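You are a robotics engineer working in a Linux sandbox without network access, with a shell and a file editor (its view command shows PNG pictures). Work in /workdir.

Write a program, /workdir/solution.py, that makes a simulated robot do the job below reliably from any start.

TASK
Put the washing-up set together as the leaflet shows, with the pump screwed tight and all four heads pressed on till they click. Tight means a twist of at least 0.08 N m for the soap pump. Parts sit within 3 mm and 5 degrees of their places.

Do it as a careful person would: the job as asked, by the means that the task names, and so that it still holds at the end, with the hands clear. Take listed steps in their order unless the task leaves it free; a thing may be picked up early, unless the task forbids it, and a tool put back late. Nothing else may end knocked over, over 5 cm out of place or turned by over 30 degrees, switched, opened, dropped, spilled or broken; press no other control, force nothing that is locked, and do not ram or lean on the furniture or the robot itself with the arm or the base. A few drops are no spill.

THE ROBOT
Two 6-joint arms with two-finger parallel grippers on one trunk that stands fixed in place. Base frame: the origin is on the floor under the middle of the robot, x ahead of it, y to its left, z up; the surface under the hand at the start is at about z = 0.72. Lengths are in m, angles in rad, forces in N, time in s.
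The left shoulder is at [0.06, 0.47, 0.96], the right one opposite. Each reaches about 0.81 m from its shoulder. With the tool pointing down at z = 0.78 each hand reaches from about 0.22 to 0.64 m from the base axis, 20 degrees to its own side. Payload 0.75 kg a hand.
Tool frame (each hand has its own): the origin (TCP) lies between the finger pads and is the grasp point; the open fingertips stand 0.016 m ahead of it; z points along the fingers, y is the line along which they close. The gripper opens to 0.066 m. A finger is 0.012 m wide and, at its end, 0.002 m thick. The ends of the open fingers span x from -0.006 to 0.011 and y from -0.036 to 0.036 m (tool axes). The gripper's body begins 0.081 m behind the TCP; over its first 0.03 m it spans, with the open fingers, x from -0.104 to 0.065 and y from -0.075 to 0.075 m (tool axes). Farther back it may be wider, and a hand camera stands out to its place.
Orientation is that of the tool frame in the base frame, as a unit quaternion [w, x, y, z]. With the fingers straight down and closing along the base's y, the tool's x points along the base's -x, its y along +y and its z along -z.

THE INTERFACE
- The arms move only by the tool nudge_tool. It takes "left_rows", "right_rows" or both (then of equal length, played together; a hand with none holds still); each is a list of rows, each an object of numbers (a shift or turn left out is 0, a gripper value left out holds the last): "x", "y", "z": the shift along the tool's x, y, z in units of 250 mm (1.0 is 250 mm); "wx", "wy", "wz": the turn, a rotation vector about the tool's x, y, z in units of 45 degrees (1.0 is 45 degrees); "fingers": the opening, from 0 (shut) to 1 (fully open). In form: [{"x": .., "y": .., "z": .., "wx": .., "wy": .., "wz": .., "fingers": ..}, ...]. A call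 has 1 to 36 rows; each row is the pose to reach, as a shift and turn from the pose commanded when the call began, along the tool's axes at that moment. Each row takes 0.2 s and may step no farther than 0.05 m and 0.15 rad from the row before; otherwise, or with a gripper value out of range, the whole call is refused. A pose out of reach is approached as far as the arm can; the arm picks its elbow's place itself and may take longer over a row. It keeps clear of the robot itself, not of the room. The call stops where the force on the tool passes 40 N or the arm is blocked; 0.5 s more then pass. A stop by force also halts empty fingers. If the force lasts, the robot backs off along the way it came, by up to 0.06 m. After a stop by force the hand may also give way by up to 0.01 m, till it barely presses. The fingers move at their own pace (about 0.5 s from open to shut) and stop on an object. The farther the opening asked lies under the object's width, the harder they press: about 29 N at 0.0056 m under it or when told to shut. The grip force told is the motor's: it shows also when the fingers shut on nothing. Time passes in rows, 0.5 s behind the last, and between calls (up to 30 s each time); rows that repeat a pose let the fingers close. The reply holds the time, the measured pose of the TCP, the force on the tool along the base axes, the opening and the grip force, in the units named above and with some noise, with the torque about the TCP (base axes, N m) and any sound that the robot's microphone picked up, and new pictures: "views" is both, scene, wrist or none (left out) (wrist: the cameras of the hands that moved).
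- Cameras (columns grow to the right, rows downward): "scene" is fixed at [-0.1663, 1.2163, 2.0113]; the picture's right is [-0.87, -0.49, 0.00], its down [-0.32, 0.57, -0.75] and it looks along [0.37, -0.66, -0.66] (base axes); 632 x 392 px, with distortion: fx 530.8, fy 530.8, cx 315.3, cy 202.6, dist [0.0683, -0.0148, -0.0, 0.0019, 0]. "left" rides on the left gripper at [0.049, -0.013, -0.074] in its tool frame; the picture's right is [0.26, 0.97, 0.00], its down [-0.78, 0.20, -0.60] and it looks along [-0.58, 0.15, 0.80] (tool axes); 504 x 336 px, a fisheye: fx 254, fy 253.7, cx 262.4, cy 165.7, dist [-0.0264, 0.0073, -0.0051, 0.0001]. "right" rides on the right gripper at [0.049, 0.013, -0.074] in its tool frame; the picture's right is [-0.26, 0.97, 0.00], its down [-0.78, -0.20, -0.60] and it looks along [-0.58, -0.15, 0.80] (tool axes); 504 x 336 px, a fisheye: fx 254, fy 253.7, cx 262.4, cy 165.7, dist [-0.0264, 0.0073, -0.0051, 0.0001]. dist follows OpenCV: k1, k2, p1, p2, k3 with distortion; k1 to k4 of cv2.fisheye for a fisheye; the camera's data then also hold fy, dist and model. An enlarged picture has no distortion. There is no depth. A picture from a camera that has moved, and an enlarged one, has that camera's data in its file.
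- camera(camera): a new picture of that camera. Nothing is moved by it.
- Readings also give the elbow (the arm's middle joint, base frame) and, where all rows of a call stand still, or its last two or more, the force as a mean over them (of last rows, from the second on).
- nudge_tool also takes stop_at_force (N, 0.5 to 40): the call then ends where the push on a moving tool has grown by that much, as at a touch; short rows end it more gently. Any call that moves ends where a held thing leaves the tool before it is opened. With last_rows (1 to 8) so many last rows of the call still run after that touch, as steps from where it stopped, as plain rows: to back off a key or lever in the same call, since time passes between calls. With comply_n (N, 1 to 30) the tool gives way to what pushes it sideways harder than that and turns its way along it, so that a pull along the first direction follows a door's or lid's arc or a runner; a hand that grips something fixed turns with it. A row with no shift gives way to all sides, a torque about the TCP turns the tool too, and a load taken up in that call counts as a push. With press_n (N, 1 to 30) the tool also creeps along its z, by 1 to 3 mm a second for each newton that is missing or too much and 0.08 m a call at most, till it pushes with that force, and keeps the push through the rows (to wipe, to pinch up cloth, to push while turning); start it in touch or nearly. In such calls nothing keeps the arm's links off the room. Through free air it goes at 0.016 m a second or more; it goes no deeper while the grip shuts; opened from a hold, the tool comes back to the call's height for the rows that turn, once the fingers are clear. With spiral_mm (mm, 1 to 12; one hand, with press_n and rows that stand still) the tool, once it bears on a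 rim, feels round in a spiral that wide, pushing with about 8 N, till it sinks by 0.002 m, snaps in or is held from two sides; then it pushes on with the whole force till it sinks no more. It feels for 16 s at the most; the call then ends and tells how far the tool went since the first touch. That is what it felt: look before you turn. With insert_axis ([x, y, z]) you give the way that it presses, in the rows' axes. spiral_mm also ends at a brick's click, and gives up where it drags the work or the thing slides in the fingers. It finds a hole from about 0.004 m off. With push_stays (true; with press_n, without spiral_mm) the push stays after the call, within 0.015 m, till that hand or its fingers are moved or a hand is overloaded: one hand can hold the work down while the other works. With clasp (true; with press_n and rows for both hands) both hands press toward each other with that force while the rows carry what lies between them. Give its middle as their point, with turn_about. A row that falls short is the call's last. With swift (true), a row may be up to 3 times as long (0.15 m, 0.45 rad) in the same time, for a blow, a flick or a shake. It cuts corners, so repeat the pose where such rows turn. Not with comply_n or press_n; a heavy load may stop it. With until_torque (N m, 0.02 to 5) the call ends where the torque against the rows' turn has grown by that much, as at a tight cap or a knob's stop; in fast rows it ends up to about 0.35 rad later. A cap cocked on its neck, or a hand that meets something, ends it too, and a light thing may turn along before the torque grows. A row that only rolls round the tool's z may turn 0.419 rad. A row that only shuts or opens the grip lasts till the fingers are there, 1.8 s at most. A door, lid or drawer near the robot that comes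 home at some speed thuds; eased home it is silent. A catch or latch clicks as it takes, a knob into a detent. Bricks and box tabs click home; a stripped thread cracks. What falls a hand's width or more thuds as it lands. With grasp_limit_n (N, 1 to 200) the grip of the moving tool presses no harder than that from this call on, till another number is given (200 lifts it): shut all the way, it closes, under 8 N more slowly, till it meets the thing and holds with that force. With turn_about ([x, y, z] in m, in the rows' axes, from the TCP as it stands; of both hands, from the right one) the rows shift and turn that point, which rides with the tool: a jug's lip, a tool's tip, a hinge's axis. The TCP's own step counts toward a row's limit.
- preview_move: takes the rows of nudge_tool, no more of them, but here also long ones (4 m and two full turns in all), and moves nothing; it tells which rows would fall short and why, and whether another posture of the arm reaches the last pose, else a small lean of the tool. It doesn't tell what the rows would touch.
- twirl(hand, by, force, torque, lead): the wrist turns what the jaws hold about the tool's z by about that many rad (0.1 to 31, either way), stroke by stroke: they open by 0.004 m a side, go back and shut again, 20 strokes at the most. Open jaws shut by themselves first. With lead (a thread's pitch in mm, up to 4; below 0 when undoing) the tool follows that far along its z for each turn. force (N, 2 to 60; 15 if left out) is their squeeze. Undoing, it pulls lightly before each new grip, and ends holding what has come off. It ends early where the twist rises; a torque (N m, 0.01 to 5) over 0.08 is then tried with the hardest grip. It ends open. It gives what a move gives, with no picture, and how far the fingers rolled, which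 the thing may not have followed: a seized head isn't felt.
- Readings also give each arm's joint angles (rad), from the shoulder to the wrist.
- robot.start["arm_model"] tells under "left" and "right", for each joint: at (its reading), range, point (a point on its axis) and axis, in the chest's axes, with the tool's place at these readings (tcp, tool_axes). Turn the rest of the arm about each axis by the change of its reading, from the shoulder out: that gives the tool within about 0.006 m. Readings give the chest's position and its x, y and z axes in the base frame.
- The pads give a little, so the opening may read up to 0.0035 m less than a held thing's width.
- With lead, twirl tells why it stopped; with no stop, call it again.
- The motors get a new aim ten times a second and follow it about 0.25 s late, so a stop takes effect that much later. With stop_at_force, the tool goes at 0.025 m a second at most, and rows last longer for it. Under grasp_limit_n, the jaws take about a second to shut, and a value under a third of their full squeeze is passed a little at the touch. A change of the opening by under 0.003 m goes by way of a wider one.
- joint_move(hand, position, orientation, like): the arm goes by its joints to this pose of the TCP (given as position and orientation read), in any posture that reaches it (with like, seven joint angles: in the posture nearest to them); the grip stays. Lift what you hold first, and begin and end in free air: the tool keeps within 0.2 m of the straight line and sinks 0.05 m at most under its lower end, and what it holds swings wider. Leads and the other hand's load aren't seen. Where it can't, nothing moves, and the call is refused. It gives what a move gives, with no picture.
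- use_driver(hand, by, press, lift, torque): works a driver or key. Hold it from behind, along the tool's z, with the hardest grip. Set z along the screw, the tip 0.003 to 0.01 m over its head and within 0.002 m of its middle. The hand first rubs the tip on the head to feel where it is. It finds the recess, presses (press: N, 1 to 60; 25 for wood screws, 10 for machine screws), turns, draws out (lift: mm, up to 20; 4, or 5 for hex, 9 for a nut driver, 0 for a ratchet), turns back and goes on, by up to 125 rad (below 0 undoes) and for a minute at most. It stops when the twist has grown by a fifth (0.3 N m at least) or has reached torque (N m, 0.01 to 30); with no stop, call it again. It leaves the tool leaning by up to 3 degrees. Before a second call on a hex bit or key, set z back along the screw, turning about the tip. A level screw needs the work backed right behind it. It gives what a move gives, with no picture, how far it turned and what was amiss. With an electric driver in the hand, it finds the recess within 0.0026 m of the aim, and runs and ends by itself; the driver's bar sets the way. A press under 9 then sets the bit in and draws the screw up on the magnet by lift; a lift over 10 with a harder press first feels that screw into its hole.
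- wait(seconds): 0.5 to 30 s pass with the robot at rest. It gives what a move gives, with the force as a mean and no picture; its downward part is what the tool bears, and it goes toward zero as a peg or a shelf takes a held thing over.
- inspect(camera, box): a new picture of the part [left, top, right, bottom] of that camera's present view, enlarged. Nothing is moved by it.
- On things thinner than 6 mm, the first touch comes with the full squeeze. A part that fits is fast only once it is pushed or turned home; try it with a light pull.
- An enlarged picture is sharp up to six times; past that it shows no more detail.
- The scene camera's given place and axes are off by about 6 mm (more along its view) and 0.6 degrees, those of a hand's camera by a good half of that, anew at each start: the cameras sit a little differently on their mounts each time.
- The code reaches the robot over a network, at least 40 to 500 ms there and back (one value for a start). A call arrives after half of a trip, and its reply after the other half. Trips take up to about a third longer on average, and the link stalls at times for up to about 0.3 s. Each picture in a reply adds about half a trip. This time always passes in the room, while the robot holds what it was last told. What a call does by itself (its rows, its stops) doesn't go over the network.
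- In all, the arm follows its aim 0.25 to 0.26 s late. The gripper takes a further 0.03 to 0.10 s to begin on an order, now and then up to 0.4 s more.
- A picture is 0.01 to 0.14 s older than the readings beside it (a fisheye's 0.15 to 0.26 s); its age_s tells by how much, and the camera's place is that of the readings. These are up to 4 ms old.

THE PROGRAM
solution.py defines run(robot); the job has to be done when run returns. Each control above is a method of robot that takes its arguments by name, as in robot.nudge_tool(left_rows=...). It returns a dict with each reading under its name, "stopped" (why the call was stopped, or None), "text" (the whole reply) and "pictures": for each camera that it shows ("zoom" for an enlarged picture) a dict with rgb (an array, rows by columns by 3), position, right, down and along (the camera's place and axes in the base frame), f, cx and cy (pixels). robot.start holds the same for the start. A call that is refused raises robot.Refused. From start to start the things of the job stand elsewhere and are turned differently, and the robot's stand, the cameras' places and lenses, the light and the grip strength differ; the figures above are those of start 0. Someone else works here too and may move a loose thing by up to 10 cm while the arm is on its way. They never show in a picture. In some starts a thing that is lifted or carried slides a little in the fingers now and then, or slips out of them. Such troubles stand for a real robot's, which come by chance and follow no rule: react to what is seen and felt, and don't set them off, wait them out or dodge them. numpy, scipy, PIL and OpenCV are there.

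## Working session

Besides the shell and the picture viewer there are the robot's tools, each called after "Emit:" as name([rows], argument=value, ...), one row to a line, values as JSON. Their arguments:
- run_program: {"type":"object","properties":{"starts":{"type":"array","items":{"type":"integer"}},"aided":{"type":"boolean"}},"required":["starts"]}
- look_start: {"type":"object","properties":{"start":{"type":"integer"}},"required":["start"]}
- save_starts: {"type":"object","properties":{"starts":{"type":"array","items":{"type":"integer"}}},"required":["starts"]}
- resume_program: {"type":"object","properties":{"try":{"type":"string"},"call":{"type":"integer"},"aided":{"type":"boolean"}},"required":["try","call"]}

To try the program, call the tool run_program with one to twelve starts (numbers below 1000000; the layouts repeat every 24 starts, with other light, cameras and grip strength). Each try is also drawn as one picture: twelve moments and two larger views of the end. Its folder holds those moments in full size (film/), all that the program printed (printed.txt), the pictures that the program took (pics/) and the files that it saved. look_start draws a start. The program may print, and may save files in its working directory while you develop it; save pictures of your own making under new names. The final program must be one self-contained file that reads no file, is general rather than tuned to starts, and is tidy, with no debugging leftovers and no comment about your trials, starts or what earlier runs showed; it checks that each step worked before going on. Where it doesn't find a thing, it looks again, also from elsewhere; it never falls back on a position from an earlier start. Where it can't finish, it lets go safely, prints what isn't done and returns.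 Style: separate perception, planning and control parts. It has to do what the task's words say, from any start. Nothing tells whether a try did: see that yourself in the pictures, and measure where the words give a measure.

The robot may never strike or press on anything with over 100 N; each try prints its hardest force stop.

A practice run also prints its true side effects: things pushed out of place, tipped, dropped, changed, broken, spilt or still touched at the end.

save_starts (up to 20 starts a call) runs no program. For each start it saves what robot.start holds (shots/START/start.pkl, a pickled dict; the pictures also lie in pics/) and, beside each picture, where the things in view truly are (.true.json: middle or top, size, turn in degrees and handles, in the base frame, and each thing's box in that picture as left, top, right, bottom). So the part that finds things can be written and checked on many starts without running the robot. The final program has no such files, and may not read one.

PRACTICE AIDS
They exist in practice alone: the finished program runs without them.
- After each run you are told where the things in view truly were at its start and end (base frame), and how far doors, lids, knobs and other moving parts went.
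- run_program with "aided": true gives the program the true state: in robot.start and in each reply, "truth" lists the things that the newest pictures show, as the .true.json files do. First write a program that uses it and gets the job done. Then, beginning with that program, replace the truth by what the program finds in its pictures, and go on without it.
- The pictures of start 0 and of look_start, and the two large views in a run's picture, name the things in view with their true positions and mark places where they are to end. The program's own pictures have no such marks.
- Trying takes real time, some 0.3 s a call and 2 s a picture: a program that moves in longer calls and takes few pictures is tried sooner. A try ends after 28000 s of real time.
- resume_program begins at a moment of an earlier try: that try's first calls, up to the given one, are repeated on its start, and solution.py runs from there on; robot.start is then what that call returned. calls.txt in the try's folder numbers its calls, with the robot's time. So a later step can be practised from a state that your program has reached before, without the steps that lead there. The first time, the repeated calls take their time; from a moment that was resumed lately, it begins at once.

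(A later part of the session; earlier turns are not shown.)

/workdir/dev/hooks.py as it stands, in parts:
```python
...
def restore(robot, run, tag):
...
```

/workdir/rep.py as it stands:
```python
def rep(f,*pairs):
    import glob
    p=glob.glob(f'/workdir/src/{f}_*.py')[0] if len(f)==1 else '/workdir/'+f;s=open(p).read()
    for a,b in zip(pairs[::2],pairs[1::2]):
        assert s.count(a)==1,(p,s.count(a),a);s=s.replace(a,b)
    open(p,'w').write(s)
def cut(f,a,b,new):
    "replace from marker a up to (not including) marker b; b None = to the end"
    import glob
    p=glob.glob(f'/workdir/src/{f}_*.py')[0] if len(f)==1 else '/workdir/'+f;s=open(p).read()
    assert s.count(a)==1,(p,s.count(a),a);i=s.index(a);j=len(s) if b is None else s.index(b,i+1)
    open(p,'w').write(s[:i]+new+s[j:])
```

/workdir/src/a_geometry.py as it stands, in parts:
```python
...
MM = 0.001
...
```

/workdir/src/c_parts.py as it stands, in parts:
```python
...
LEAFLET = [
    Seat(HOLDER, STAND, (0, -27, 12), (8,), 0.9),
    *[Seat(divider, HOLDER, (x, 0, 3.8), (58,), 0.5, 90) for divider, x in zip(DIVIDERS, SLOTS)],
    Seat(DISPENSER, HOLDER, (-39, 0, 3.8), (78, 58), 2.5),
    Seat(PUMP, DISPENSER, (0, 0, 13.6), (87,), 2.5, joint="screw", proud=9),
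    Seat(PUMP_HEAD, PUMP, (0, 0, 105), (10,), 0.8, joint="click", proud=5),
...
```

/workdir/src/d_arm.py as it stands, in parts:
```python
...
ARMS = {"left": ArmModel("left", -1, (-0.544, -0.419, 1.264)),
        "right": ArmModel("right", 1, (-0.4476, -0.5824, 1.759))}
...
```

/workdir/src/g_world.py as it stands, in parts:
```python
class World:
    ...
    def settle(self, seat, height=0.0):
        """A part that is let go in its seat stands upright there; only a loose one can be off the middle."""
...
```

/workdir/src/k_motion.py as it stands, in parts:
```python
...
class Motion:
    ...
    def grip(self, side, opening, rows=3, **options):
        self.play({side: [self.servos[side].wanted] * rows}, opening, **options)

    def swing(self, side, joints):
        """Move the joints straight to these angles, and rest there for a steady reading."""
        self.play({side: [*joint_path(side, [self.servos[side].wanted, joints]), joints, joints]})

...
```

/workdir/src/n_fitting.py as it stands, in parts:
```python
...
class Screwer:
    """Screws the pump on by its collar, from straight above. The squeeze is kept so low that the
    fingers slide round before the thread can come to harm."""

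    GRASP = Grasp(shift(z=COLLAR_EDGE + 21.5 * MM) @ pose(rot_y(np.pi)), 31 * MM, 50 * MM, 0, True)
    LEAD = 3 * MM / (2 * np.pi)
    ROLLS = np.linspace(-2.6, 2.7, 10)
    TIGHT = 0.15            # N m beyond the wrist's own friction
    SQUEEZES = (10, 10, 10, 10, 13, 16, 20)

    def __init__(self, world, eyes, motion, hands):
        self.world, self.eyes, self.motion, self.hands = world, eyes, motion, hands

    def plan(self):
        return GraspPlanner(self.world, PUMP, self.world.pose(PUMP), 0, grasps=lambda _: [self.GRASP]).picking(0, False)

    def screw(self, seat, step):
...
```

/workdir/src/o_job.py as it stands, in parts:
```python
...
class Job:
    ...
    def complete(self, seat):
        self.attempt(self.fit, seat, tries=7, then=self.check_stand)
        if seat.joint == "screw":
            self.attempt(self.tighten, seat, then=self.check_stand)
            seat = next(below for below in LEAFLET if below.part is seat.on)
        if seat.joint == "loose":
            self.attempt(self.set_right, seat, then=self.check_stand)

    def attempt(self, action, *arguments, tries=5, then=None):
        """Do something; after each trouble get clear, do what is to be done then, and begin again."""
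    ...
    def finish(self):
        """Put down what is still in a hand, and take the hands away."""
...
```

```bash
cd /workdir && cat src/g_world.py src/e_belief.py src/d_arm.py
```

```text
class World:
    """Where the arms truly are and where the things are, as far as it has been seen."""

    SLACK = spread(0.3, 0.08)
    SHAKE = spread(0.08, 0.03)
    LINK_ERRORS = (spread(3, (0.4, 0.4, 1.1)), spread(0.4, (0.12, 0.6, 0.12)), spread(0.4, (0.12, 0.7, 0.12)),
                   spread(0.4, (0.12, 0.12, 3)), spread(0.3, (0.12, 2, 0.12)), spread(0.7, (0.12, 0.12, 3)))

    def __init__(self, start):
        self.belief = Belief()
        self.known = set()
        self.readings, self.joints, self.openings, self.held = {}, {}, {}, {}
        for side, arm in ARMS.items():
            parent = None
            for k, error in enumerate(self.LINK_ERRORS):
                self.belief.place(f"{side} link {k}", parent, np.eye(4) if k else shift(*arm.shoulder), error)
                parent = f"{side} link {k}"
            self.belief.place(arm.tool, parent, np.eye(4), self.SLACK)
            self.belief.place(arm.camera, arm.tool, arm.mount, spread((3.5, 3, 4.5), 0.35))
        self.read(start)

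    def read(self, reply):
        for side in ARMS:
            w, x, y, z = reply[f"{side}_orientation"]
            self.set_reading(side, pose(Rotation.from_quat([x, y, z, w]).as_matrix(), reply[f"{side}_position"]))
            self.openings[side] = reply[f"{side}_gripper_width"]

    def set_reading(self, side, reading):
        arm = ARMS[side]
        joints = arm.solve(reading)
        way = norm(joints - self.joints.get(side, joints))
        self.readings[side], self.joints[side] = reading, joints
        for k, step in enumerate(arm.steps(joints)):
            self.belief.nodes[f"{side} link {k}"].onward = step
        self.belief.fade(arm.tool, np.exp(-way / 0.5), self.SLACK)

    def tool(self, side):
        return self.belief.pose(ARMS[side].tool)

    def mount(self, side):
        return self.belief.nodes[ARMS[side].camera].local

    def tool_at(self, side, joints):
        """Where the tool truly is at these joint readings."""
        tool = np.eye(4)
        for k, step in enumerate(ARMS[side].steps(joints)):
            tool = tool @ self.belief.nodes[f"{side} link {k}"].local @ step
        return tool @ self.belief.nodes[ARMS[side].tool].local

    def joints_for(self, side, tool):
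        """What the joints read when the tool truly has this pose."""
        arm, reading = ARMS[side], tool
        for _ in range(3):
            joints = arm.solve(reading)
            reading = arm.forward(joints) @ inverse(self.tool_at(side, joints)) @ tool
        return arm.solve(reading)

    def pose(self, part):
        return self.belief.pose(part.name)

    def middle(self, part):
        return apply(self.pose(part), part.shape.middle)

    def table_middle(self):
        """Midway between the boards; until they are seen, the walls are taken to be near."""
        if {BEECH, WALNUT} <= self.known:
            return (self.pose(BEECH) + self.pose(WALNUT))[:2, 3] / 2
        return np.array([0.55, 0.0])

    def on_table(self, points, margin=0.0):
        """Whether points are over the open table top."""
        x, y = np.moveaxis(points[..., :2] - self.table_middle(), -1, 0)
        by_leaflet = (x > LEAFLET_FOOT + 8 * MM - margin) & (np.abs(y) < LEAFLET_HALF_WIDTH + margin)
        return ((points[..., 0] > BASE_FRONT + margin) & (x < TABLE_BACK - margin)
                & (np.abs(y) < TABLE_HALF_WIDTH - margin) & ~by_leaflet)

    def floor(self, points):
        """The height of the table, a board or the stand's slab under points."""
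        height = np.full(points.shape[:-1], TABLE)
        for slab in self.known & set(THICKNESSES):
            local = apply(inverse(self.pose(slab)), points)[..., :2]
            height += THICKNESSES[slab] * np.all(np.abs(local) < slab.shape.corners.max(axis=0)[:2], axis=-1)
        return height

    def gap(self, part, at):
        """How far a part at this pose floats over the table or board."""
        points = apply(at, part.spots[0])
        return (points[:, 2] - self.floor(points)).min()

    def seated_pose(self, seat):
        """Where the part is to be; one that sits on the round pump faces as the holder does."""
        below = self.pose(seat.on)
        if seat.on is PUMP:
            below = pose(rot_between(UP, below[:3, 2]) @ rot_z(yaw_of(self.pose(HOLDER))), below[:3, 3])
        return below @ pose(rot_z(seat.turn * DEG), np.array(seat.place) * MM)

    def misfit(self, seat):
        """How far a part's middle is from its place, and by what angle it is turned from it."""
        at = self.pose(seat.part)
        goal = seat.part.nearest_like(self.seated_pose(seat), at)
        return norm(apply(goal, seat.part.shape.middle) - self.middle(seat.part)), norm(twist_between(at, goal)[3:])

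    def put(self, part, local, covariance, parent=None):
        self.belief.place(part.name, parent, local, covariance)
        self.known.add(part)

    def settle(self, seat, height=0.0):
        """A part that is let go in its seat stands upright there; only a loose one can be off the middle."""
        local, loose = inverse(self.pose(seat.on)) @ self.pose(seat.part), seat.joint == "loose"
        if local[2, 2] < 0:
            local = local @ seat.part.symmetries[-1]
        place = np.array(seat.place) * MM + UP * height
        if loose:
            place[:2] = local[:2, 3]
        play = 1.5 if loose else 0.3
        self.put(seat.part, pose(rot_between(local[:3, 2], UP) @ local[:3, :3], place),
                 spread((play, play, 0.3 if loose else 1.2), (0.4, 0.4, 2.5)), seat.on.name)

    def in_seat(self, seat):
        return seat.part in self.known and self.belief.nodes[seat.part.name].parent == seat.on.name

    def forget(self, part):
        """The part is no longer where it was; its old place is kept as a hint for the search."""
        self.belief.attach(part.name, None)
        self.known.discard(part)

    def jump(self, part):
        """How a part may have moved unseen: slid between the fingertips, or been nudged where it stands."""
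        side = self.holder_of(part)
        if side is None:
            return spread((2, 2, 0.05), (0.02, 0.02, 2)) if part is STAND else spread(2, 3)
        pinch = self.tool(side) @ shift(*PINCH_POINT)
        into = carry_twist(pinch[:3, 3], self.pose(part)[:3, 3]) @ both(pinch[:3, :3])
        return into @ spread((2.5, 0.6, 2.5), (2, 5, 2)) @ into.T

    def riders(self, part):
        """All that has been fitted onto a part."""
        first = [other for other in THINGS if other in self.known and self.belief.nodes[other.name].parent == part.name]
        return first + [rider for other in first for rider in self.riders(other)]

    def holder_of(self, part):
        return next((side for side, held in self.held.items() if held is part), None)

    def shapes(self, without=()):
        return [(part.shape, self.pose(part)) for part in THINGS if part in self.known and part not in without]

    def hands(self):
        return [item for side, arm in ARMS.items() for item in arm.hand_shapes(self.tool(side), self.openings[side])]


class Eyes:
    """Takes pictures with the hands' cameras and brings the world's poses in line with them."""

    WIDE = (140, 0, 385, 245)
    FINGERTIPS = (130, 60, 395, 280)
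    SEEN = 0.4

    def __init__(self, robot, world):
        self.robot, self.world = robot, world
        self.lenses = {side: robot.start["pictures"][side] for side in ARMS}
        self.offsets = {side: [] for side in ARMS}

    def shoot(self, side, box):
        picture = self.robot.inspect(camera=side, box=[int(edge) for edge in box])["pictures"]["zoom"]
        world, arm = self.world, ARMS[side]
        reading = camera_pose(picture) @ inverse(arm.mount)
        self.offsets[side].append(world.readings[side][:3, 3] - reading[:3, 3])
        world.set_reading(side, shift(*np.median(self.offsets[side], axis=0)) @ reading)
        world.belief.place("picture", arm.camera, np.eye(4), world.SHAKE)
        return View(picture, world.belief.pose("picture"), world.hands(), side, world.joints[side])

    def revise(self, view):
        """Bring the pose of an earlier view in line with what is known about the arm by now."""
        tool = self.world.tool_at(view.side, view.joints)
        view.pose, view.hands = tool @ self.world.mount(view.side), ARMS[view.side].hand_shapes(tool, FULL_OPENING)

    def box_around(self, side, points, margin):
        """The part of the fisheye's picture that holds the points, with a margin in metres."""
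        lens = self.lenses[side]
        local = apply(inverse(self.world.belief.pose(ARMS[side].camera)), points)
        pixels = unit(local[:, :2]) * angle_between(local, UP)[:, None] * lens["f"] + [lens["cx"], lens["cy"]]
        low, high = pixels.min(axis=0), pixels.max(axis=0)
        half = np.clip((high - low).max() / 2 + margin / norm(local, axis=1).mean() * lens["f"], 55, 150)
        centre = np.clip((low + high) / 2, half, np.array(lens["rgb"].shape[1::-1]) - 1 - half)
        return np.r_[centre - half, centre + half]

    def follow(self, view, name, shape, blockers, jump=None):
        """Match a shape in the newest view; a good match corrects the belief.

        A jump is the covariance of a move that it may have made; that is believed if it fits clearly better.
        """
        belief, taken = self.world.belief, np.zeros((6, 6))
        guess, doubt = belief.pose(name), belief.doubt(name, "picture")
        fit = Matcher([view], shape, guess, doubt, blockers).fit()
        for times, unless in () if jump is None else ((1, 0.9), (9, 0.55)):
            if fit.quality < unless:
                other = Matcher([view], shape, guess, doubt + times * jump, blockers).fit()
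                colours = [colour_agreement([(view, blockers)], shape, found.pose)[0] for found in (fit, other)]
                if other.quality > fit.quality + 0.06 and colours[1] > 0.85 * colours[0]:
                    fit, taken = other, times * jump
        if fit.quality >= self.SEEN:
            belief.loosen(name, taken)
            belief.measure(name, "picture", fit.twist, fit.information)
            view.pose, view.hands = belief.pose("picture"), self.world.hands()
        return fit

    def track(self, view, part, jump=None):
        return self.follow(view, part.name, part.shape, self.world.shapes([part]), jump).quality

    def look_at_fingers(self, side):
        view = self.shoot(side, self.FINGERTIPS)
        view.hands = []
        self.follow(view, ARMS[side].tool, OPEN_FINGERTIPS, [])

    def look(self, side, *parts, focus=None):
        """Take a picture of the parts and say of each whether it was about where it was expected."""
        world = self.world
        if focus is None:
            focus = np.vstack([apply(world.pose(part), part.shape.corners) for part in parts])
        doubt = max(np.trace(world.belief.doubt(part.name, ARMS[side].camera)[:3, :3]) for part in parts)
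        view = self.shoot(side, self.box_around(side, focus, 10 * MM + 1.5 * np.sqrt(doubt)))
        return [self.track(view, part, world.jump(part)) >= self.SEEN for part in parts]


# ======================================================================================
# Perception: what is where, and how sure that is
# ======================================================================================

def spread(millimetres, degrees):
    """Covariance of a twist from its deviations (one for all axes or one for each)."""
    return np.diag(np.r_[np.ones(3) * millimetres * MM, np.ones(3) * degrees * DEG] ** 2)


def both(rotation):
    return np.kron(np.eye(2), rotation)


@dataclass
class Node:
    parent: str
    local: np.ndarray       # the estimated pose in the parent
    onward: np.ndarray      # a known pose that follows it, such as a joint's turn
    span: slice


class Belief:
    """A Kalman filter over a tree of poses: links, cameras and things."""

    def __init__(self):
        self.nodes = {}
        self.covariance = np.zeros((0, 0))

    def place(self, name, parent, local, covariance):
        """Add a pose, or start it afresh."""
        size = len(self.covariance)
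        span = self.nodes[name].span if name in self.nodes else slice(size, size + 6)
        if span.start == size:
            self.covariance = np.pad(self.covariance, (0, 6))
        self.nodes[name] = Node(parent, local, np.eye(4), span)
        self.covariance[span], self.covariance[:, span] = 0, 0
        self.covariance[span, span] = covariance

    def pose(self, name):
        if name is None:
            return np.eye(4)
        node = self.nodes[name]
        return self.pose(node.parent) @ node.local @ node.onward

    def _jacobian(self, name, about):
        jacobian = np.zeros((6, len(self.covariance)))
        while name is not None:
            node = self.nodes[name]
            above = self.pose(node.parent)
            jacobian[:, node.span] = carry_twist(apply(above, node.local[:3, 3]), about) @ both(above[:3, :3])
            name = node.parent
        return jacobian

    def _relative(self, name, other):
        about = self.pose(name)[:3, 3]
        return self._jacobian(name, about) - self._jacobian(other, about)

    def doubt(self, name, other):
        """Covariance of one pose as seen from another, along the base axes."""
        jacobian = self._relative(name, other)
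        return jacobian @ self.covariance @ jacobian.T

    def measure(self, name, other, twist, information):
        """Take in that, seen from the other, a pose lies off its estimate by the twist."""
        jacobian = self._relative(name, other)
        shared = self.covariance @ jacobian.T
        gain = shared @ np.linalg.solve(np.eye(6) + information @ jacobian @ shared, information)
        self.covariance -= gain @ shared.T
        self.covariance = (self.covariance + self.covariance.T) / 2
        change = gain @ twist
        for node in self.nodes.values():
            node.local = moved(node.local, change[node.span])

    def attach(self, name, parent):
        """From now on the pose rides with another parent."""
        node, above = self.nodes[name], self.pose(parent)
        change = np.eye(len(self.covariance))
        change[node.span] = both(above[:3, :3].T) @ self._relative(name, parent)
        node.local, node.parent = inverse(above) @ self.pose(name), parent
        self.covariance = change @ self.covariance @ change.T

    def loosen(self, name, covariance):
        """The pose may have moved by so much, along the base axes."""
        node = self.nodes[name]
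        into = both(self.pose(node.parent)[:3, :3].T)
        self.covariance[node.span, node.span] += into @ covariance @ into.T

    def fade(self, name, kept, covariance):
        """Keep only a share of what is known about a small error that changes with posture."""
        node = self.nodes[name]
        node.local = moved(np.eye(4), kept * twist_between(np.eye(4), node.local))
        self.covariance[node.span] *= kept
        self.covariance[:, node.span] *= kept
        self.covariance[node.span, node.span] += (1 - kept ** 2) * covariance


FULL_OPENING = 66 * MM
PINCH_POINT = np.array([3.0, 0, 12]) * MM      # where the fingertips bear on a part, in the tool frame
FINGER_SECTIONS = (                            # z, x from, x to, inner y, outer y
    (-68, -17, 19, 7, 24), (-54, -22, 24, 6.3, 24.5), (-44, -22, 28, 5.4, 24.5), (-33, -18.5, 19, 4.4, 22.5),
    (-22, -14.75, 15.95, 3.4, 18.1), (16, -1.75, 8.3, 0, 1.35))


def finger_rings(sign, gap=0):
    return [frame(z, x0, x1, *sorted((sign * (inner + gap / 2), sign * (outer + gap / 2))))
            for z, x0, x1, inner, outer in FINGER_SECTIONS]


FINGERS = {sign: Shape(["finger"] + finger_rings(sign)) for sign in (-1, 1)}
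OPEN_FINGERTIPS = Shape(*[["cut", rings[-2], "finger", rings[-1]]
                          for rings in (finger_rings(sign, FULL_OPENING / MM) for sign in (-1, 1))], spacing=1 * MM)


class ArmModel:
    """The nominal build of one arm: its joints, its hand and its camera."""

    UPPER_ARM = np.array([0.06, 0.0, 0.3])
    FOREARM = 0.3
    HAND = 0.1997
    LOW = np.array([-2.0, -1.7, 0.38, -2.7, 0.2, -2.95])
    HIGH = np.array([2.4, 1.2, 3.0, 2.7, 2.15, 2.95])
    STIFFNESS = np.array([200, 260, 230, 100, 90, 30])      # N m per rad
    PARKED = np.array([0.2, -0.15, 1.6, 0.0, 1.5, 0.0])

    def __init__(self, side, sign, camera_turn):
        self.side, self.sign = side, sign
        self.shoulder = np.array([0.06, -0.47 * sign, 0.96])
        self.mount = pose(rot(camera_turn), np.array([48.6, 12.85 * sign, -74.0]) * MM)
        self.tool, self.camera = f"{side} tool", f"{side} camera"
        self.body = Shape(block("hand", -14, 20, -75, 75, -92, -68), block("hand", -32, 32, -30, 30, -215, -92),
                          block("hand", 20, 66, 13 * sign - 11, 13 * sign + 11, -96, -76),
                          block("hand", -105, -32, -24, 24, -135, -80))
        self.body_points = self.body.scatter(170)[0]

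    def steps(self, joints):
        """Each link's pose in the link before it, and the tool's in the last link."""
        q, s = np.moveaxis(np.asarray(joints), -1, 0), self.sign
        return [pose(rot_z(s * q[0])), pose(rot_y(q[1])) @ shift(*self.UPPER_ARM),
                pose(rot_y(q[2])) @ shift(z=self.FOREARM), pose(rot_z(s * q[3])), pose(rot_y(q[4])),
                pose(rot_z(s * q[5])) @ shift(z=self.HAND)]

    def forward(self, joints):
        tool = shift(*self.shoulder)
        for step in self.steps(joints):
            tool = tool @ step
        return tool

    def jacobian(self, joints, point=np.zeros(3)):
        """How a point that rides with the tool moves with each joint."""
        tools = self.forward(joints + 1e-5 * np.eye(7, 6)) @ shift(*point)
        return (tools[:6, :3, 3] - tools[6, :3, 3]).T / 1e-5

    def solve(self, tool):
        """Joint angles for tool poses; a pose too far away gives a straight elbow."""
        wrist = tool[..., :3, 3] - self.HAND * tool[..., :3, 2] - self.shoulder
        upper, crook = norm(self.UPPER_ARM), np.arctan2(self.UPPER_ARM[0], self.UPPER_ARM[2])
        heading = np.arctan2(wrist[..., 1], wrist[..., 0])
        cosine = (np.sum(wrist ** 2, axis=-1) - upper ** 2 - self.FOREARM ** 2) / (2 * upper * self.FOREARM)
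        bend = np.arccos(np.clip(cosine, -1, 1))
        lean = (np.arctan2(norm(wrist[..., :2], axis=-1), wrist[..., 2])
                - np.arctan2(self.FOREARM * np.sin(bend), upper + self.FOREARM * np.cos(bend)))
        m = np.swapaxes(rot_z(heading) @ rot_y(lean + bend), -1, -2) @ tool[..., :3, :3]
        return np.stack([self.sign * heading, lean - crook, bend + crook,
                         self.sign * np.arctan2(m[..., 1, 2], m[..., 0, 2]), np.arccos(np.clip(m[..., 2, 2], -1, 1)),
                         self.sign * np.arctan2(m[..., 2, 1], -m[..., 2, 0])], axis=-1)

    def ease(self, joints):
        """How far the nearest joint stays from its limit; negative out of reach."""
        return np.minimum(joints - self.LOW, self.HIGH - joints).min(axis=-1)

    def hand_shapes(self, tool, opening):
        return [(FINGERS[s], tool @ shift(y=s * opening / 2)) for s in (-1, 1)] + [(self.body, tool)]


ARMS = {"left": ArmModel("left", -1, (-0.544, -0.419, 1.264)),
        "right": ArmModel("right", 1, (-0.4476, -0.5824, 1.759))}
OTHER = {"left": "right", "right": "left"}
```

```bash
cd /workdir && cat src/i_routes.py src/j_grasps.py
```

```text
# ======================================================================================
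# Planning: free room, routes, viewpoints and grasps
# ======================================================================================

class Relief:
    """The heights of the table and of all on it, for telling how much room points have."""

    CELL = 2 * MM
    CORNER = np.array([0.0, -0.9])
    CELLS = (520, 860)
    RADII = np.array([0, 2, 4, 8, 12, 20, 30, 44]) * MM

    def __init__(self, world, without=(), lowest=TABLE):
        heights = np.full(self.CELLS, TABLE, np.float32)
        x, y = (self.CORNER[k] + self.CELL * np.arange(self.CELLS[k]) for k in (0, 1))
        heights[x < BASE_FRONT] = BASE_TOP
        x, y = x - world.table_middle()[0], y - world.table_middle()[1]
        heights[:, np.abs(y) < LEAFLET_HALF_WIDTH] += np.clip(LEAFLET_SLOPE * (x - LEAFLET_FOOT), 0, 0.28)[:, None]
        heights[x > TABLE_BACK] = heights[:, y < -TABLE_HALF_WIDTH] = TABLE + 1
        carried = {part for held in world.held.values() for part in (held, *world.riders(held))}
        for part in world.known - set(without) - carried:
            points = apply(world.pose(part), part.cloud)
            np.maximum.at(heights, self.cells(points), points[:, 2].astype(np.float32))
        heights = np.maximum(heights, np.float32(lowest))
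        sizes = np.round(2 * self.RADII / self.CELL).astype(int) + 1
        self.layers = np.dstack([cv2.dilate(heights, cv2.getStructuringElement(cv2.MORPH_ELLIPSE, (n, n))) for n in sizes])

    @classmethod
    def cells(cls, points):
        cells = np.clip(((points[..., :2] - cls.CORNER) / cls.CELL).astype(int), 0, np.array(cls.CELLS) - 1)
        return cells[..., 0], cells[..., 1]

    def heights(self, points):
        return self.layers[self.cells(points) + (0,)]

    def room(self, points, beside_only=False):
        """Each point's distance from the relief, up to the largest radius; negative inside it."""
        above = points[..., 2:].astype(np.float32) - self.layers[self.cells(points)]
        if beside_only:
            above = np.sign(above)
        beside = np.hypot(np.maximum(above[..., 1:], 0), self.RADII[:-1].astype(np.float32)).min(axis=-1)
        return np.minimum(np.minimum(above[..., 0], beside), self.RADII[-1])


def spread_points(poses, points):
    """The points at each pose of a stack."""
    return points @ np.swapaxes(poses[..., :3, :3], -1, -2) + poses[..., None, :3, 3]


@lru_cache(64)
def finger_points(opening):
    sections = np.array(FINGER_SECTIONS, float)
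    points = []
    for z in (16, 12, 8, 3, -2, -8, -15, -22, -32, -44, -54):
        x0, x1, inner, outer = (np.interp(z, sections[:, 0], sections[:, k]) for k in range(1, 5))
        points += [(x, sign * (y + opening / MM / 2), z)
                   for x in (x0, (x0 + x1) / 2, x1) for y in (inner, outer) for sign in (-1, 1)]
    return np.array(points) * MM


class Bulk:
    """Points that stand for a hand and its load in the tool frame, each with a radius."""

    def __init__(self, side, opening, load=np.zeros((0, 3))):
        groups = ((finger_points(opening), 0), (ARMS[side].body_points, 10 * MM), (load, 2 * MM))
        self.points = np.vstack([points for points, _ in groups])
        self.radii = np.concatenate([np.full(len(points), radius) for points, radius in groups])

    @classmethod
    def of(cls, world, side):
        if side not in world.held:
            return cls(side, FULL_OPENING)
        part = world.held[side]
        return cls(side, world.openings[side], apply(inverse(world.tool(side)) @ world.pose(part), part.spots[0][::3]))

    def room(self, relief, tools):
        return (relief.room(spread_points(tools, self.points)) - self.radii).min(axis=-1)


HAND_BALLS = np.array([(2, 0, 0, 42), (3, 0, -45, 58), (3, 55, -80, 30), (3, -55, -80, 30), (48, 0, -86, 30),
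                       (-78, 0, -107, 45), (0, 0, -125, 50), (0, 0, -195, 55)]) * MM


def arm_balls(world, side, tools):
    """Centres and radii of balls that cover the load, the hand and the forearm at each tool pose."""
    arm, balls = ARMS[side], HAND_BALLS
    if side in world.held:
        part = world.held[side]
        balls = np.vstack([np.r_[apply(inverse(world.tool(side)), world.middle(part)), part.shape.radius], balls])
    waist, upper = arm.steps(arm.solve(tools))[:2]
    elbow = (waist @ upper)[..., None, :3, 3] + arm.shoulder
    hand = spread_points(tools, balls[:, :3])
    share = np.linspace(0, 0.8, 5)[:, None]
    forearm = elbow * (1 - share) + hand[..., -1:, :] * share
    return np.concatenate([hand, forearm], axis=-2), np.r_[balls[:, 3], np.full(5, 55 * MM)]


def room_between_arms(world, side, tools, other_tool=None, first_ball=0):
    """The room that there truly is, or that the robot believes there is if that is much less."""
    other = OTHER[side]
    true = tools, world.tool(other) if other_tool is None else other_tool
    read = [ARMS[s].forward(world.joints_for(s, at)) for s, at in zip((side, other), true)]
    rooms = []
    for mine, theirs in (true, read):
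        (centres, radii), (others, other_radii) = arm_balls(world, side, mine), arm_balls(world, other, theirs)
        room = norm(centres[..., None, :] - others, axis=-1) - radii[:, None] - other_radii
        rooms.append(room[..., first_ball:, first_ball:].min(axis=(-1, -2)))
    return np.minimum(rooms[0], rooms[1] + 10 * MM)


def joint_path(side, corners):
    """Joint angles along straight joint moves, in steps that one row can take."""
    arm, path = ARMS[side], []
    for a, b in zip(corners, corners[1:]):
        poses = arm.forward(np.linspace(a, b, 21))
        way = norm(np.diff(poses[:, :3, 3], axis=0), axis=1).max()
        turn = norm(rot_vector(poses[1:, :3, :3] @ np.swapaxes(poses[:-1, :3, :3], 1, 2)), axis=1).max()
        count = int(np.ceil(max(20 * way / 0.044, 20 * turn / 0.135, np.abs(b - a).max() / 0.25)))
        path.extend(np.linspace(a, b, count + 1)[1:])
    return np.array(path or corners[-1:])


CRUISING = TABLE + 0.125        # over any loose part, wherever it may have been put meanwhile


def stops_near(world, side, joints, level):
    """Postures that lead away from one: raised over a level, backed off, or swung away from the other arm."""
    arm, tool, stops = ARMS[side], world.tool_at(side, joints), []
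    backed = [world.joints_for(side, tool @ shift(z=-back)) for back in (0.05, 0.1)]
    swung = [joints - swing * np.eye(6)[0] for swing in (0.15, 0.35, 0.6)]
    for start in (joints, *backed, *swung):
        place = world.tool_at(side, start)[:3, 3]
        heights = level + np.array((0, 0.025, 0.05, 0.08, 0.12, 0.16, 0.22) if start is joints else (0.05, 0.14))
        rises = np.clip((heights - place[2]) / norm((place - arm.shoulder)[:2]), 0, 0.7)
        stops += [start - rise * np.eye(6)[1] for rise in np.unique([0, *rises])]
    return [stop for stop in stops[1:] if arm.ease(stop) >= min(arm.ease(joints), 0.03) - 1e-9]


def plan_route(world, relief, side, goal, alone=True):
    """Joint angles along the shortest way to a tool pose that keeps the hand and its load clear of things.

    An arm that moves alone also keeps clear of the other one. Gives None if there is no such way.
    """
    bulk = Bulk.of(world, side)
    ends = np.array([world.joints[side], world.joints_for(side, goal)])
    tools = world.tool_at(side, ends)
    places, room, apart = tools[:, :3, 3], bulk.room(relief, tools), room_between_arms(world, side, tools)
    stops = np.array([*ends, ARMS[side].PARKED, *(s for end in ends for s in stops_near(world, side, end, places[:, 2].max()))])

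    @lru_cache(None)
    def spare_room(a, b):
        way = world.tool_at(side, np.linspace(stops[a], stops[b], 2 + int(np.abs(stops[b] - stops[a]).max() / 0.04)))
        easing = 0.25 * norm(way[:, None, :3, 3] - places, axis=2) - 3 * MM
        spare = (bulk.room(relief, way) - np.minimum((room + easing).min(axis=1), 28 * MM)).min()
        midway = norm(way[:, None, :2, 3] - places[:, :2], axis=2).min(axis=1) > 0.06
        spare = spread_points(way[midway], bulk.points)[..., 2].min(initial=CRUISING + spare) - CRUISING
        if alone:
            spare = (room_between_arms(world, side, way) - np.minimum((apart + easing).min(axis=1), 20 * MM)).min(initial=spare)
        return spare

    for squeeze in np.array([0.01, 7, 14]) * MM:
        lengths = norm((stops[:, None] - stops) * [1, 1, 0.8, 0.4, 0.4, 0.3], axis=2) + 0.1
        while True:
            distances, onward = dijkstra(lengths, indices=1, return_predecessors=True)
            if np.isinf(distances[0]):
                break
            route = [0]
            while route[-1] != 1 and spare_room(*sorted((route[-1], onward[route[-1]]))) > -squeeze:
                route.append(onward[route[-1]])
            if route[-1] == 1:
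                return joint_path(side, list(stops[route]))
            lengths[route[-1], onward[route[-1]]] = lengths[onward[route[-1]], route[-1]] = 0
    return None


def heading_from(side, target):
    outward = target - ARMS[side].shoulder
    return np.arctan2(outward[1], outward[0])


def viewing_pose(world, side, target, sight, distance, roll=0.0, raised=17 * DEG):
    """Tool poses that look along the sight lines at a target, which shows above the fingertips."""
    mount = world.mount(side)
    ahead = mount[:3, :3] @ [0, -np.sin(raised), np.cos(raised)]
    heading, pitch = np.arctan2(sight[..., 1], sight[..., 0]), angle_between(sight, -UP)
    facing = rot_z(heading) @ rot_y(-pitch) @ rot_z(heading_from(side, target) - heading + roll)
    rotation = facing @ rot_y(np.pi) @ rot_between(ahead, UP)
    return pose(rotation, target - sight * np.asarray(distance)[..., None] - rotation @ mount[:3, 3])


def sight_line(heading, pitch):
    """The direction that leans by pitch from straight down toward the heading."""
    return np.stack([np.sin(pitch) * np.cos(heading), np.sin(pitch) * np.sin(heading), -np.cos(pitch)], axis=-1)


def plan_view(world, relief, side, points, blockers, distance, liking, other_tools=()):
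    """A tool pose, clear of the other arm's poses too, that shows the points; liking rates sight lines and rolls."""
    arm, target = ARMS[side], points.mean(axis=0)
    heading, pitch, roll, stretch = (a.ravel() for a in np.meshgrid(
        np.arange(0, 360, 15) * DEG, np.arange(5, 80, 10) * DEG, np.arange(-90, 91, 30) * DEG, (1, 1.25, 1.6)))
    sight = sight_line(heading, pitch)
    tools = viewing_pose(world, side, target, sight, distance * stretch, roll)
    joints = arm.solve(tools)
    cost = (stretch - 1 - liking(sight, roll) + 0.08 * np.abs(joints - world.joints[side]).max(axis=1)
            + 0.1 * np.abs(joints[:, 3]) + np.maximum(joints[:, 0] - 1.25, 0) + np.maximum(0.6 - joints[:, 4], 0)
            + np.where(arm.ease(joints) > 0.12, 0, np.inf))
    order = np.argsort(cost)[:min(900, np.isfinite(cost).sum())]
    free = ((Bulk.of(world, side).room(relief, tools[order]) > 25 * MM)
            & (arm.ease(world.joints_for(side, tools[order])) > 0.03))
    for other_tool in (world.tool(OTHER[side]), *other_tools):
        free &= room_between_arms(world, side, tools[order], other_tool) > 20 * MM
    for swing in (0.08, 0.16, 0.26, 0.4):
        free &= room_between_arms(world, side, arm.forward(joints[order] - swing * np.eye(6)[0])) > 20 * MM
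    best = np.inf, None
    for k in order[free][:150]:
        if cost[k] >= best[0]:
            break
        hidden = 1 - in_sight(target - sight[k] * distance * stretch[k], points, blockers).mean()
        if cost[k] + 2 * hidden < best[0]:
            best = cost[k] + 2 * hidden, tools[k]
    return best[1]


def survey_poses(world, side):
    """Tool poses whose pictures cover this arm's side of the table, from the outside inward."""
    arm, poses = ARMS[side], []
    targets = ((-0.15, 0.68), (-0.2, 0.5), (-0.15, 0.33), (0.17, 0.5), (0.12, 0.68), (0.4, 0.68),
               (0.55, 0.5), (0.45, 0.33), (1.0, 0.36), (0.92, 0.53), (0.68, 0.68))
    for k, (heading, radius) in enumerate(targets):
        target, eye = (arm.shoulder * [1, 1, 0] + rot_z(arm.sign * turn) @ [out, 0, z] for turn, out, z in (
            (heading, radius, TABLE + 0.02), (max(heading, 0.08), 0.06 + 0.6 * radius, TABLE + 0.33)))
        poses.append(viewing_pose(world, side, target, unit(target - eye), norm(target - eye),
                                  (-1) ** k * 14 * DEG, 10 * DEG))
    return poses


@dataclass
class Grasp:
    hold: np.ndarray        # the tool's pose in the part's frame
    width: float
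    back: float             # how far the tool has to back off to be clear of the part
    cost: float
    firm: bool
    spare: float = 14 * MM  # by how much the fingers open wider than the part

    @property
    def opening(self):
        return min(self.width + self.spare, FULL_OPENING)

    @property
    def parting(self):
        return min(self.width + 8 * MM, FULL_OPENING)

    def at(self, hold):
        return replace(self, hold=hold)


@lru_cache(None)
def grasps_of(part):
    grasps = []
    for pinch in part.pinches:
        between = pose(rot_z(pinch.turn * DEG), np.array([pinch.x, pinch.y, pinch.height]) * MM)
        for angle, roll in itertools.product(range(pinch.angles[0], pinch.angles[1] + 1, 10), (0, np.pi)):
            hold = between @ pose(rot_y(np.pi + angle * DEG) @ rot_z(roll)) @ shift(*-PINCH_POINT)
            points = apply(inverse(hold), part.spots[0])
            near = (np.abs(points[:, 0]) < 20 * MM) & (np.abs(points[:, 1]) < 40 * MM)
            grasps.append(Grasp(hold, pinch.width * MM, 38 * MM - points[near, 2].min(), pinch.cost, pinch.firm))
    return grasps


@lru_cache(None)
def makeshift_grasps_of(part):
    """Shallow and slanting pinches, for getting a part out of an awkward spot."""
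    return [replace(grasp, hold=grasp.hold @ shift(*PINCH_POINT) @ pose(rot_x(slant * DEG)) @ shift(*-PINCH_POINT - 2 * MM * UP),
                    cost=grasp.cost + 1 + abs(slant) / 15, firm=False, spare=8 * MM)
            for grasp in grasps_of(part) for slant in ((0, -12, 12) if grasp.width < 50 * MM else (0,))]


def posture_cost(side, joints):
    """Stretched elbows, straight wrists and joints near their ends work badly."""
    ease, q = ARMS[side].ease(joints), np.moveaxis(joints, -1, 0)
    shortfalls = (1.1 - q[2]) / 0.55, (0.6 - q[4]) / 0.4, (0.25 - ease) / 0.3
    cost = sum(np.maximum(s, 0) ** 2 for s in shortfalls) + 0.05 * q[3] ** 2 + 0.03 * q[5] ** 2
    return np.where(ease > 0.04, cost, np.inf)


@lru_cache(None)
def hand_cloud(side, millimetres):
    shapes = ARMS[side].hand_shapes(np.eye(4), millimetres * MM)
    return [apply(at, shape.scatter(500)[0]) for shape, at in shapes]


def hands_clear(giver, given, taken):
    """Whether both hands can be on the part, and can come and go along their own axes."""
    relative = inverse(given.hold) @ taken.hold
    if relative[2, 2] > 0.1 or norm(apply(relative, PINCH_POINT) - PINCH_POINT) < 15 * MM:
        return False
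    own = hand_cloud(giver, round(given.width / MM)) + hand_cloud(giver, round(given.opening / MM))
    tree = cKDTree(np.vstack(own))
    return all(np.isinf(tree.query(apply(relative @ shift(z=-back), points), distance_upper_bound=room)[0]).all()
               for opening, back in ((taken.width, 0), (taken.opening, 0), (taken.opening, 15 * MM))
               for points, room in zip(hand_cloud(OTHER[giver], round(opening / MM)), (7 * MM, 7 * MM, 30 * MM)))


MEETING_POSES = pose(Rotation.random(900, random_state=0).as_matrix(),
                     np.tile([(0.38, 0, 1.02), (0.36, 0.1, 1.02), (0.36, -0.1, 1.02)], (300, 1)))


@dataclass
class Step:
    """A planned move of one hand, with the cost of it and of all that follows."""
    cost: float = np.inf
    side: str = None
    grasp: Grasp = None
    at: np.ndarray = None   # the part's pose


def cheapest(steps):
    return min([Step(), *steps], key=lambda step: step.cost)


class GraspPlanner:
    """Finds how to bring a part to one of its goal poses: in one hand, or passed to the other."""

    PASSING = 1.3
    LIFT = 40 * MM

    def __init__(self, world, part, goals, rise, exact=True, grasps=grasps_of):
        self.world, self.part, self.rise, self.exact, self.grasps = world, part, rise, exact, grasps(part)
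        self.relief = Relief(world, [part])
        self.goals = (np.reshape(goals, (-1, 1, 4, 4)) @ part.symmetries).reshape(-1, 4, 4)

    def _best(self, side, grasp, poses, rise, opening, tilt_cost=0.8):
        """The best of a part's poses for having it in this grasp there, coming from above or going up."""
        tools = poses @ grasp.hold
        cost = posture_cost(side, ARMS[side].solve(tools)) + np.where(tools[:, 2, 2] > 0.05, np.inf, 0)
        some = np.argsort(cost)[:min(14, np.isfinite(cost).sum())]
        if not len(some):
            return Step()
        tools = tools[some]
        ways = np.stack([tools, tools @ shift(z=-grasp.back / 2), tools @ shift(z=-grasp.back), shift(z=rise) @ tools])
        room = Bulk(side, opening).room(self.relief, ways[:3]).min(axis=0)
        cost = (np.array([1, 0.01, 0.2, 0.3]) @ posture_cost(side, self.world.joints_for(side, ways))
                + np.where(room > 1 * MM, 2.5 * np.exp(-room / (3.5 * MM)), np.inf) + tilt_cost * (1 + tools[:, 2, 2]))
        return Step(cost.min(), side, grasp, poses[some[cost.argmin()]])

    def placing(self, side, grasp):
        if self.exact and not grasp.firm:
            return Step()
        return self._best(side, grasp, self.goals, self.rise, grasp.parting, 2.5 if self.exact else 0.8)

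    @cached_property
    def placings(self):
        return {side: [self.placing(side, grasp) for grasp in self.grasps] for side in ARMS}

    def passing(self, giver, given, worst=np.inf):
        """How and where the other hand best takes the part over."""
        taker, best = OTHER[giver], Step(worst)
        symmetries = self.part.symmetries if self.part.fold else self.part.symmetries[::3]
        tools = MEETING_POSES
        own = 0.5 * posture_cost(giver, ARMS[giver].solve(tools))
        tools, own = tools[own < 0.4], own[own < 0.4]
        for placing in sorted(self.placings[taker], key=lambda step: step.cost + (step.grasp.cost if step.grasp else 0)):
            onward = self.PASSING + placing.cost + (placing.grasp.cost if placing.grasp else 0)
            if not onward + 0.2 < best.cost:
                break
            for symmetry in symmetries:
                taken = placing.grasp.at(symmetry @ placing.grasp.hold)
                if hands_clear(giver, given, taken):
                    best = cheapest([best, self._meeting(giver, given, taken, tools, own + onward)])
        return best if best.side else Step()

    def _meeting(self, giver, given, taken, tools, cost):
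        taker, poses = OTHER[giver], tools @ inverse(given.hold)
        others = poses @ taken.hold
        cost = cost + 0.3 * (1 + given.hold[:3, 2] @ taken.hold[:3, 2]) + sum(
            0.25 * posture_cost(side, ARMS[side].solve(at @ shift(z=-back)))
            for side, at, back in ((taker, others, 0), (taker, others, taken.back + 0.03), (giver, tools, given.back + 0.03)))
        for k in np.argsort(cost)[:8]:
            if all(Bulk(side, FULL_OPENING).room(self.relief, at) > 25 * MM
                   and ARMS[side].ease(self.world.joints_for(side, at)) > 0.1
                   for side, at in ((giver, tools[k]), (taker, others[k]))) \
                    and room_between_arms(self.world, giver, tools[k], others[k], -11) > 0:
                return Step(cost[k], taker, taken, poses[k])
        return Step()

    def drawing(self, goal):
        """How best to take hold of the part for drawing it over the table to the goal."""
        picks = (self._best(side, grasp, self.goals, 0, grasp.opening) for side in ARMS for grasp in self.grasps)
        return cheapest(replace(pick, cost=pick.cost + posture_cost(pick.side, ARMS[pick.side].solve(goal @ pick.grasp.hold)))
                        for pick in picks if pick.side)

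    def picking(self, lift=LIFT, may_pass=True):
        """How best to take the part from where it lies."""
        poses = self.world.pose(self.part) @ self.part.symmetries
        picks = [(self._best(side, grasp, poses, lift, grasp.opening), placing)
                 for side in ARMS for grasp, placing in zip(self.grasps, self.placings[side])]
        picks = sorted(((pick.cost + pick.grasp.cost, pick, placing) for pick, placing in picks if pick.cost < np.inf),
                       key=lambda item: item[0])
        best = cheapest(Step(cost + placing.cost, pick.side, pick.grasp, pick.at) for cost, pick, placing in picks)
        for cost, pick, _ in picks[:24] if may_pass else ():
            passing = self.passing(pick.side, pick.grasp, best.cost - cost)
            best = cheapest([best, Step(cost + passing.cost, pick.side, pick.grasp, pick.at)])
        return best


def footprint_distance(at, part, points):
    """How far points lie beside the rectangle under an upright part."""
    beyond = np.abs(apply(inverse(at), points)[..., :2]) - part.shape.corners.max(axis=0)[:2]
    return norm(np.maximum(beyond, 0), axis=-1)


def stand_way(world, goal):
    """The stand's poses on a straight slide to a place."""
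    at = world.pose(STAND)
    return [shift(*share * (goal - at[:2, 3])) @ at for share in np.linspace(0, 1, 8)]


def in_stands_way(world, goal, things, margin):
    way = stand_way(world, goal)
    found = []
    for part in things:
        if part in world.known:
            points = apply(world.pose(part), part.shape.edge_points[::5])
            distances = [footprint_distance(at, STAND, points).min() for at in way]
            if min(distances) < min(margin, distances[0] - 1 * MM) or distances[0] == 0 and part in LOOSE:
                found.append(part)
    return found


def stand_cost(world, place):
    """How awkward the work would be with the stand at a place."""
    at = pose(world.pose(STAND)[:3, :3], (*place, TABLE))
    holder, sockets = (apply(at, np.array(points) * MM)[:, :2] for points in (
        [(-39, -27, 0), (28, -27, 0)], [(-65, 45, 0), (65, 45, 0)]))
    limits = (("left", holder, 0.535), ("right", holder, 0.6), ("left", sockets, 0.63), ("right", sockets, 0.59))
    return sum((max(norm(points - ARMS[side].shoulder[:2], axis=1).max() - most, 0) / 0.03) ** 2
               for side, points, most in limits)


def plan_stand(world):
    """Where to slide the stand so that both arms reach all its seats, and what that saves."""
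    here = world.pose(STAND)[:2, 3]
    near_edge = here[0] - apply(world.pose(STAND), STAND.shape.corners)[:, 0].min()
    places = np.mgrid[BASE_FRONT + near_edge + 0.04:0.5:0.015, -0.12:0.12:0.015].reshape(2, -1).T
    costs = np.array([stand_cost(world, place) + 1.3 + 3 * norm(place - here) for place in places])
    best = stand_cost(world, here), here
    for k in np.argsort(costs):
        if costs[k] < best[0] and not in_stands_way(world, places[k], (BEECH, WALNUT), 12 * MM):
            cost = costs[k] + 0.7 * len(in_stands_way(world, places[k], LOOSE, 28 * MM))
            best = min(best, (cost, places[k]), key=lambda item: item[0])
    return best[1]


def free_places(world, part, keep_clear, count=40):
    """Resting poses on open, level spots in easy reach of each arm, away from the given poses of the stand."""
    rest, relief = part.rests[0], Relief(world, [part])
    yaws = np.arange(0, 360 / (1 if rest[0] else part.fold or 12), 30) * DEG
    grid = np.mgrid[0.27:0.62:0.025, -0.55:0.56:0.025, 0:1].reshape(3, -1).T
    poses = (pose(place=grid)[:, None] @ [part.resting(rest, yaw, UP) for yaw in yaws]).reshape(-1, 4, 4)
    middle = part.shape.middle
    points = spread_points(poses, middle + 1.2 * (part.spots[0][::7] - middle))
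    floor = world.floor(points)
    poses[:, 2, 3] += floor[:, 0] - TABLE
    room = relief.room(points * [1, 1, 0] + UP * (TABLE + BOARD_THICKNESS + 10 * MM), beside_only=True).min(axis=1)
    good = (room >= 12 * MM) & (np.ptp(floor, axis=1) == 0) & world.on_table(points, 0.03).all(axis=1)
    for at in keep_clear:
        good &= footprint_distance(at, STAND, points).min(axis=1) > 0.05
    chosen = []
    for arm in ARMS.values():
        cost = np.abs(norm((points.mean(axis=1) - arm.shoulder)[:, :2], axis=1) - 0.46) + 0.1 * np.abs(poses[:, 1, 3]) - 3 * room
        chosen += [k for k in np.argsort(cost) if good[k]][:count * len(yaws) // 12]
    return poses[chosen]
```

```bash
cd /workdir && ls runs | tail -5 && ls runs/024_start0 && cat n.sh && ./n.sh 024_start0 375 480 "see\|line\|lower\|view" 150 | head -70; cat dev/x6.py build.sh
```

```text
021_start0
022_start0
023_start0
024_start0
025_start0
calls.txt
film
film.png
log.pkl
notes.txt
pics
printed.txt
solution.py
#!/bin/bash
# n.sh RUN lo hi [grep -v pattern]
awk -v lo=$2 -v hi=$3 '{n=substr($1,2)+0; if ($1 ~ /^\[/ && n>=lo && n<=hi) print}' /workdir/runs/$1/notes.txt | grep -v "${4:-^$}" | sed 's/ sd \[.*//; s/  */ /g; s/\[ /[/g; s/ \]/]/g' | cut -c1-${5:-170}
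[375] STATE tighten cpu 1 real 1
[375] PLAN pump exact 1.8 l p[-3 0 86] a0 t0
[385] swing 2.72 lag -0.24 M -0.02 [388.44 5.24 870.11] [-3.6, 5.1, -3.7]
[392] swing 2.6 lag -0.26 M -0.01 [388.83 7.01 855.04] [4.0, -6.1, -0.3]
[393] grip left 0.0 -> 30.3 7.9
[394] swing 2.01 lag 0.17 M 0.06 [388.63 6.81 855.93] [-11.1, 14.4, 0.2]
[395] swing 1.42 lag 0.22 M 0.01 [389.43 6. 854.67] [9.4, -12.8, 3.4]
[396] swing 0.83 lag 0.12 M 0.03 [388.73 6.71 854.83] [-1.6, 1.9, -0.3]
[397] swing 0.24 lag -0.12 M 0.04 [388.84 6.51 854.55] [-0.2, -1.0, 0.9]
[398] swing -0.34 lag -0.15 M 0.06 [388.44 6.92 854.03] [-9.6, 12.3, 0.3]
[399] swing -0.93 lag -0.12 M 0.04 [388.83 6.41 853.52] [-11.4, 14.9, 0.9]
[400] swing -1.52 lag -0.18 M 0.05 [388.53 6.41 851.93] [-7.2, 10.7, 0.7]
[401] swing -2.11 lag -0.03 M 0.06 [388.43 6.61 851.72] [-6.5, 8.6, 0.7]
[402] swing -2.7 lag 0.12 M 0.0 [388.52 6.71 851.41] [-4.7, 6.4, 2.7]
[403] grip left 45.0 -> 45.3 0.1
[406] swing 2.72 lag -0.25 M 0.0 [389.13 6.01 863.57] [-3.4, 4.6, -3.5]
[410] swing 2.6 lag -0.15 M 0.01 [388.48 7.98 851.78] [-2.2, 3.8, -0.7]
[411] grip left 0.0 -> 30.3 7.9
[412] swing 2.01 lag 0.16 M 0.07 [388.72 6.58 853.91] [-4.4, 8.3, 0.2]
[413] swing 1.42 lag 0.02 M 0.06 [388.42 6.79 853.73] [-3.5, 4.6, 0.2]
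[414] swing 0.83 lag -0.07 M 0.03 [388.32 6.7 853.53] [-1.6, 1.6, 2.0]
[415] swing 0.24 lag 0.26 M 0.07 [388.61 6.09 852.77] [7.4, -10.6, 6.2]
[416] swing -0.34 lag 0.01 M 0.03 [388.51 5.89 852.27] [8.9, -11.2, 7.2]
[417] swing -0.93 lag 0.11 M 0.02 [387.7 5.8 851.43] [-10.1, 12.9, 0.2]
[418] swing -1.52 lag 0.07 M 0.04 [387.6 6. 850.12] [-9.9, 12.1, 0.6]
[419] swing -2.11 lag 0.34 M 0.04 [387.1 6.4 849.22] [-7.4, 11.2, 3.1]
[420] swing -2.7 lag -0.11 M 0.04 [387.62 7. 847.5] [-9.9, 12.9, 1.4]
[421] grip left 45.0 -> 44.4 0.1
[424] swing 2.72 lag -0.03 M -0.01 [387.8 5.51 859.22] [6.0, -8.1, -1.9]
[427] swing 2.6 lag 0.07 M 0.04 [387.51 6.39 851.49] [-2.1, 1.4, -1.5]
[428] grip left 0.0 -> 30.0 8.8
[429] swing 2.01 lag 0.09 M 0.04 [387.71 6.6 851.31] [2.1, -3.3, 1.2]
[430] swing 1.42 lag 0.14 M 0.03 [387.62 6.81 851.11] [-2.9, 4.7, 0.1]
[431] swing 0.83 lag 0.17 M 0.02 [387.72 6.6 850.92] [-1.9, 2.1, 1.8]
[432] swing 0.24 lag 0.25 M 0.01 [387.82 6.6 850.62] [-0.2, 1.1, 3.9]
[433] swing -0.34 lag 0.44 M 0.03 [388.11 6.39 849.74] [6.8, -10.8, 6.0]
[434] swing -0.93 lag 0.22 M 0.01 [387.81 6.6 848.41] [8.7, -13.0, 6.6]
[435] swing -1.52 lag 0.23 M 0.01 [387.81 6.3 847.31] [-8.2, 11.7, 1.3]
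[436] swing -2.11 lag 0.36 M 0.06 [387.81 6.3 847.] [-7.2, 10.5, 2.2]
[437] swing -2.7 lag 0.34 M 0.05 [387.71 6.51 846.78] [-7.0, 10.0, 2.0]
[438] grip left 45.0 -> 45.0 0.1
[441] swing 2.72 lag -0.4 M 0.02 [388.61 5.4 858.42] [9.0, -11.6, -1.1]
[444] swing 2.6 lag 0.27 M 0.02 [387.15 7.22 850.24] [-0.8, 1.0, -0.4]
[445] grip left 0.0 -> 30.3 8.5
[446] swing 2.01 lag 0.34 M 0.03 [387.84 7.31 850.08] [-5.7, 7.4, -0.5]
[447] swing 1.42 lag 0.29 M 0.06 [388.04 7.51 850.2] [-3.6, 4.2, 1.1]
[448] swing 0.83 lag 0.4 M 0.07 [388.43 7. 849.54] [7.6, -11.0, 4.3]
[449] swing 0.24 lag 0.35 M 0.03 [388.14 7.61 849.3] [-8.9, 12.0, -0.4]
[450] swing -0.34 lag 0.18 M 0.08 [387.03 7.01 848.4] [-10.0, 12.9, -0.1]
[451] swing -0.93 lag 1.2 M 0.17 [388.87 9.31 847.98] [3.7, -4.1, 6.0]
[452] grip left 45.0 -> 45.0 0.0
[453] grip left 39.0 -> 39.0 0.1
[458] TIGHT [0.5 0.1 1.4] [0. 0.4 0.] [1.1 1.4 0.1] [0.5 -1.1 -10.]
[458] PLAN dispenser exact 0.4 l p[0 0 73] a10 t9
[468] grip left 0.0 -> 47.4 28.9
hook(Job, 'finish', before=lambda s: save_state(s, 'end'))
#!/bin/bash
# build.sh [experiment file]: with an argument, a logged development build
cd /workdir
if [ -z "$1" ]; then cat src/*.py > solution.py; else cat src/*.py | sed 's/^def run(robot)/def main(robot)/' | cat - dev/harness.py "$@" > solution.py; fi
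python -c "import solution" && wc -l solution.py
```

```bash
cd /workdir && python - <<'E'
from rep import *
rep('n', 'ROLLS = np.linspace(-2.6, 2.7, 10)', 'ROLLS = np.linspace(-2.6, 2.7, 16)', 'SQUEEZES = (10, 10, 10, 10, 13, 16, 20)', 'SQUEEZES = (18, 18, 18, 18, 22, 26, 29)')
E
cat > dev/x7.py <<'E'
_st = Screwer._stroke
def _stroke(self, side, squeeze):
    r = _st(self, side, squeeze)
    if r:
        m = self.motion
        m.grip(side, 0, 6, grasp_limit_n=200)
        for k in range(8):
            q = m.servos[side].wanted.copy(); q[5] += 0.02 * ARMS[side].sign
            m.swing(side, q)
    return r
Screwer._stroke = _stroke
def main(robot):
    job = restore(robot, '020_start0', 'blue block'); w = job.world
    w.settle(LEAFLET[3]); w.settle(LEAFLET[4], 10.5 * MM)
    job.attempt(job.tighten, LEAFLET[4], tries=1); job.attempt(job.set_right, LEAFLET[3], tries=1)
    for seat in LEAFLET[5:8]: job.complete(seat)
    job.finish()
E
./build.sh dev/hooks.py dev/x7.py
```

```text
2800 solution.py
```

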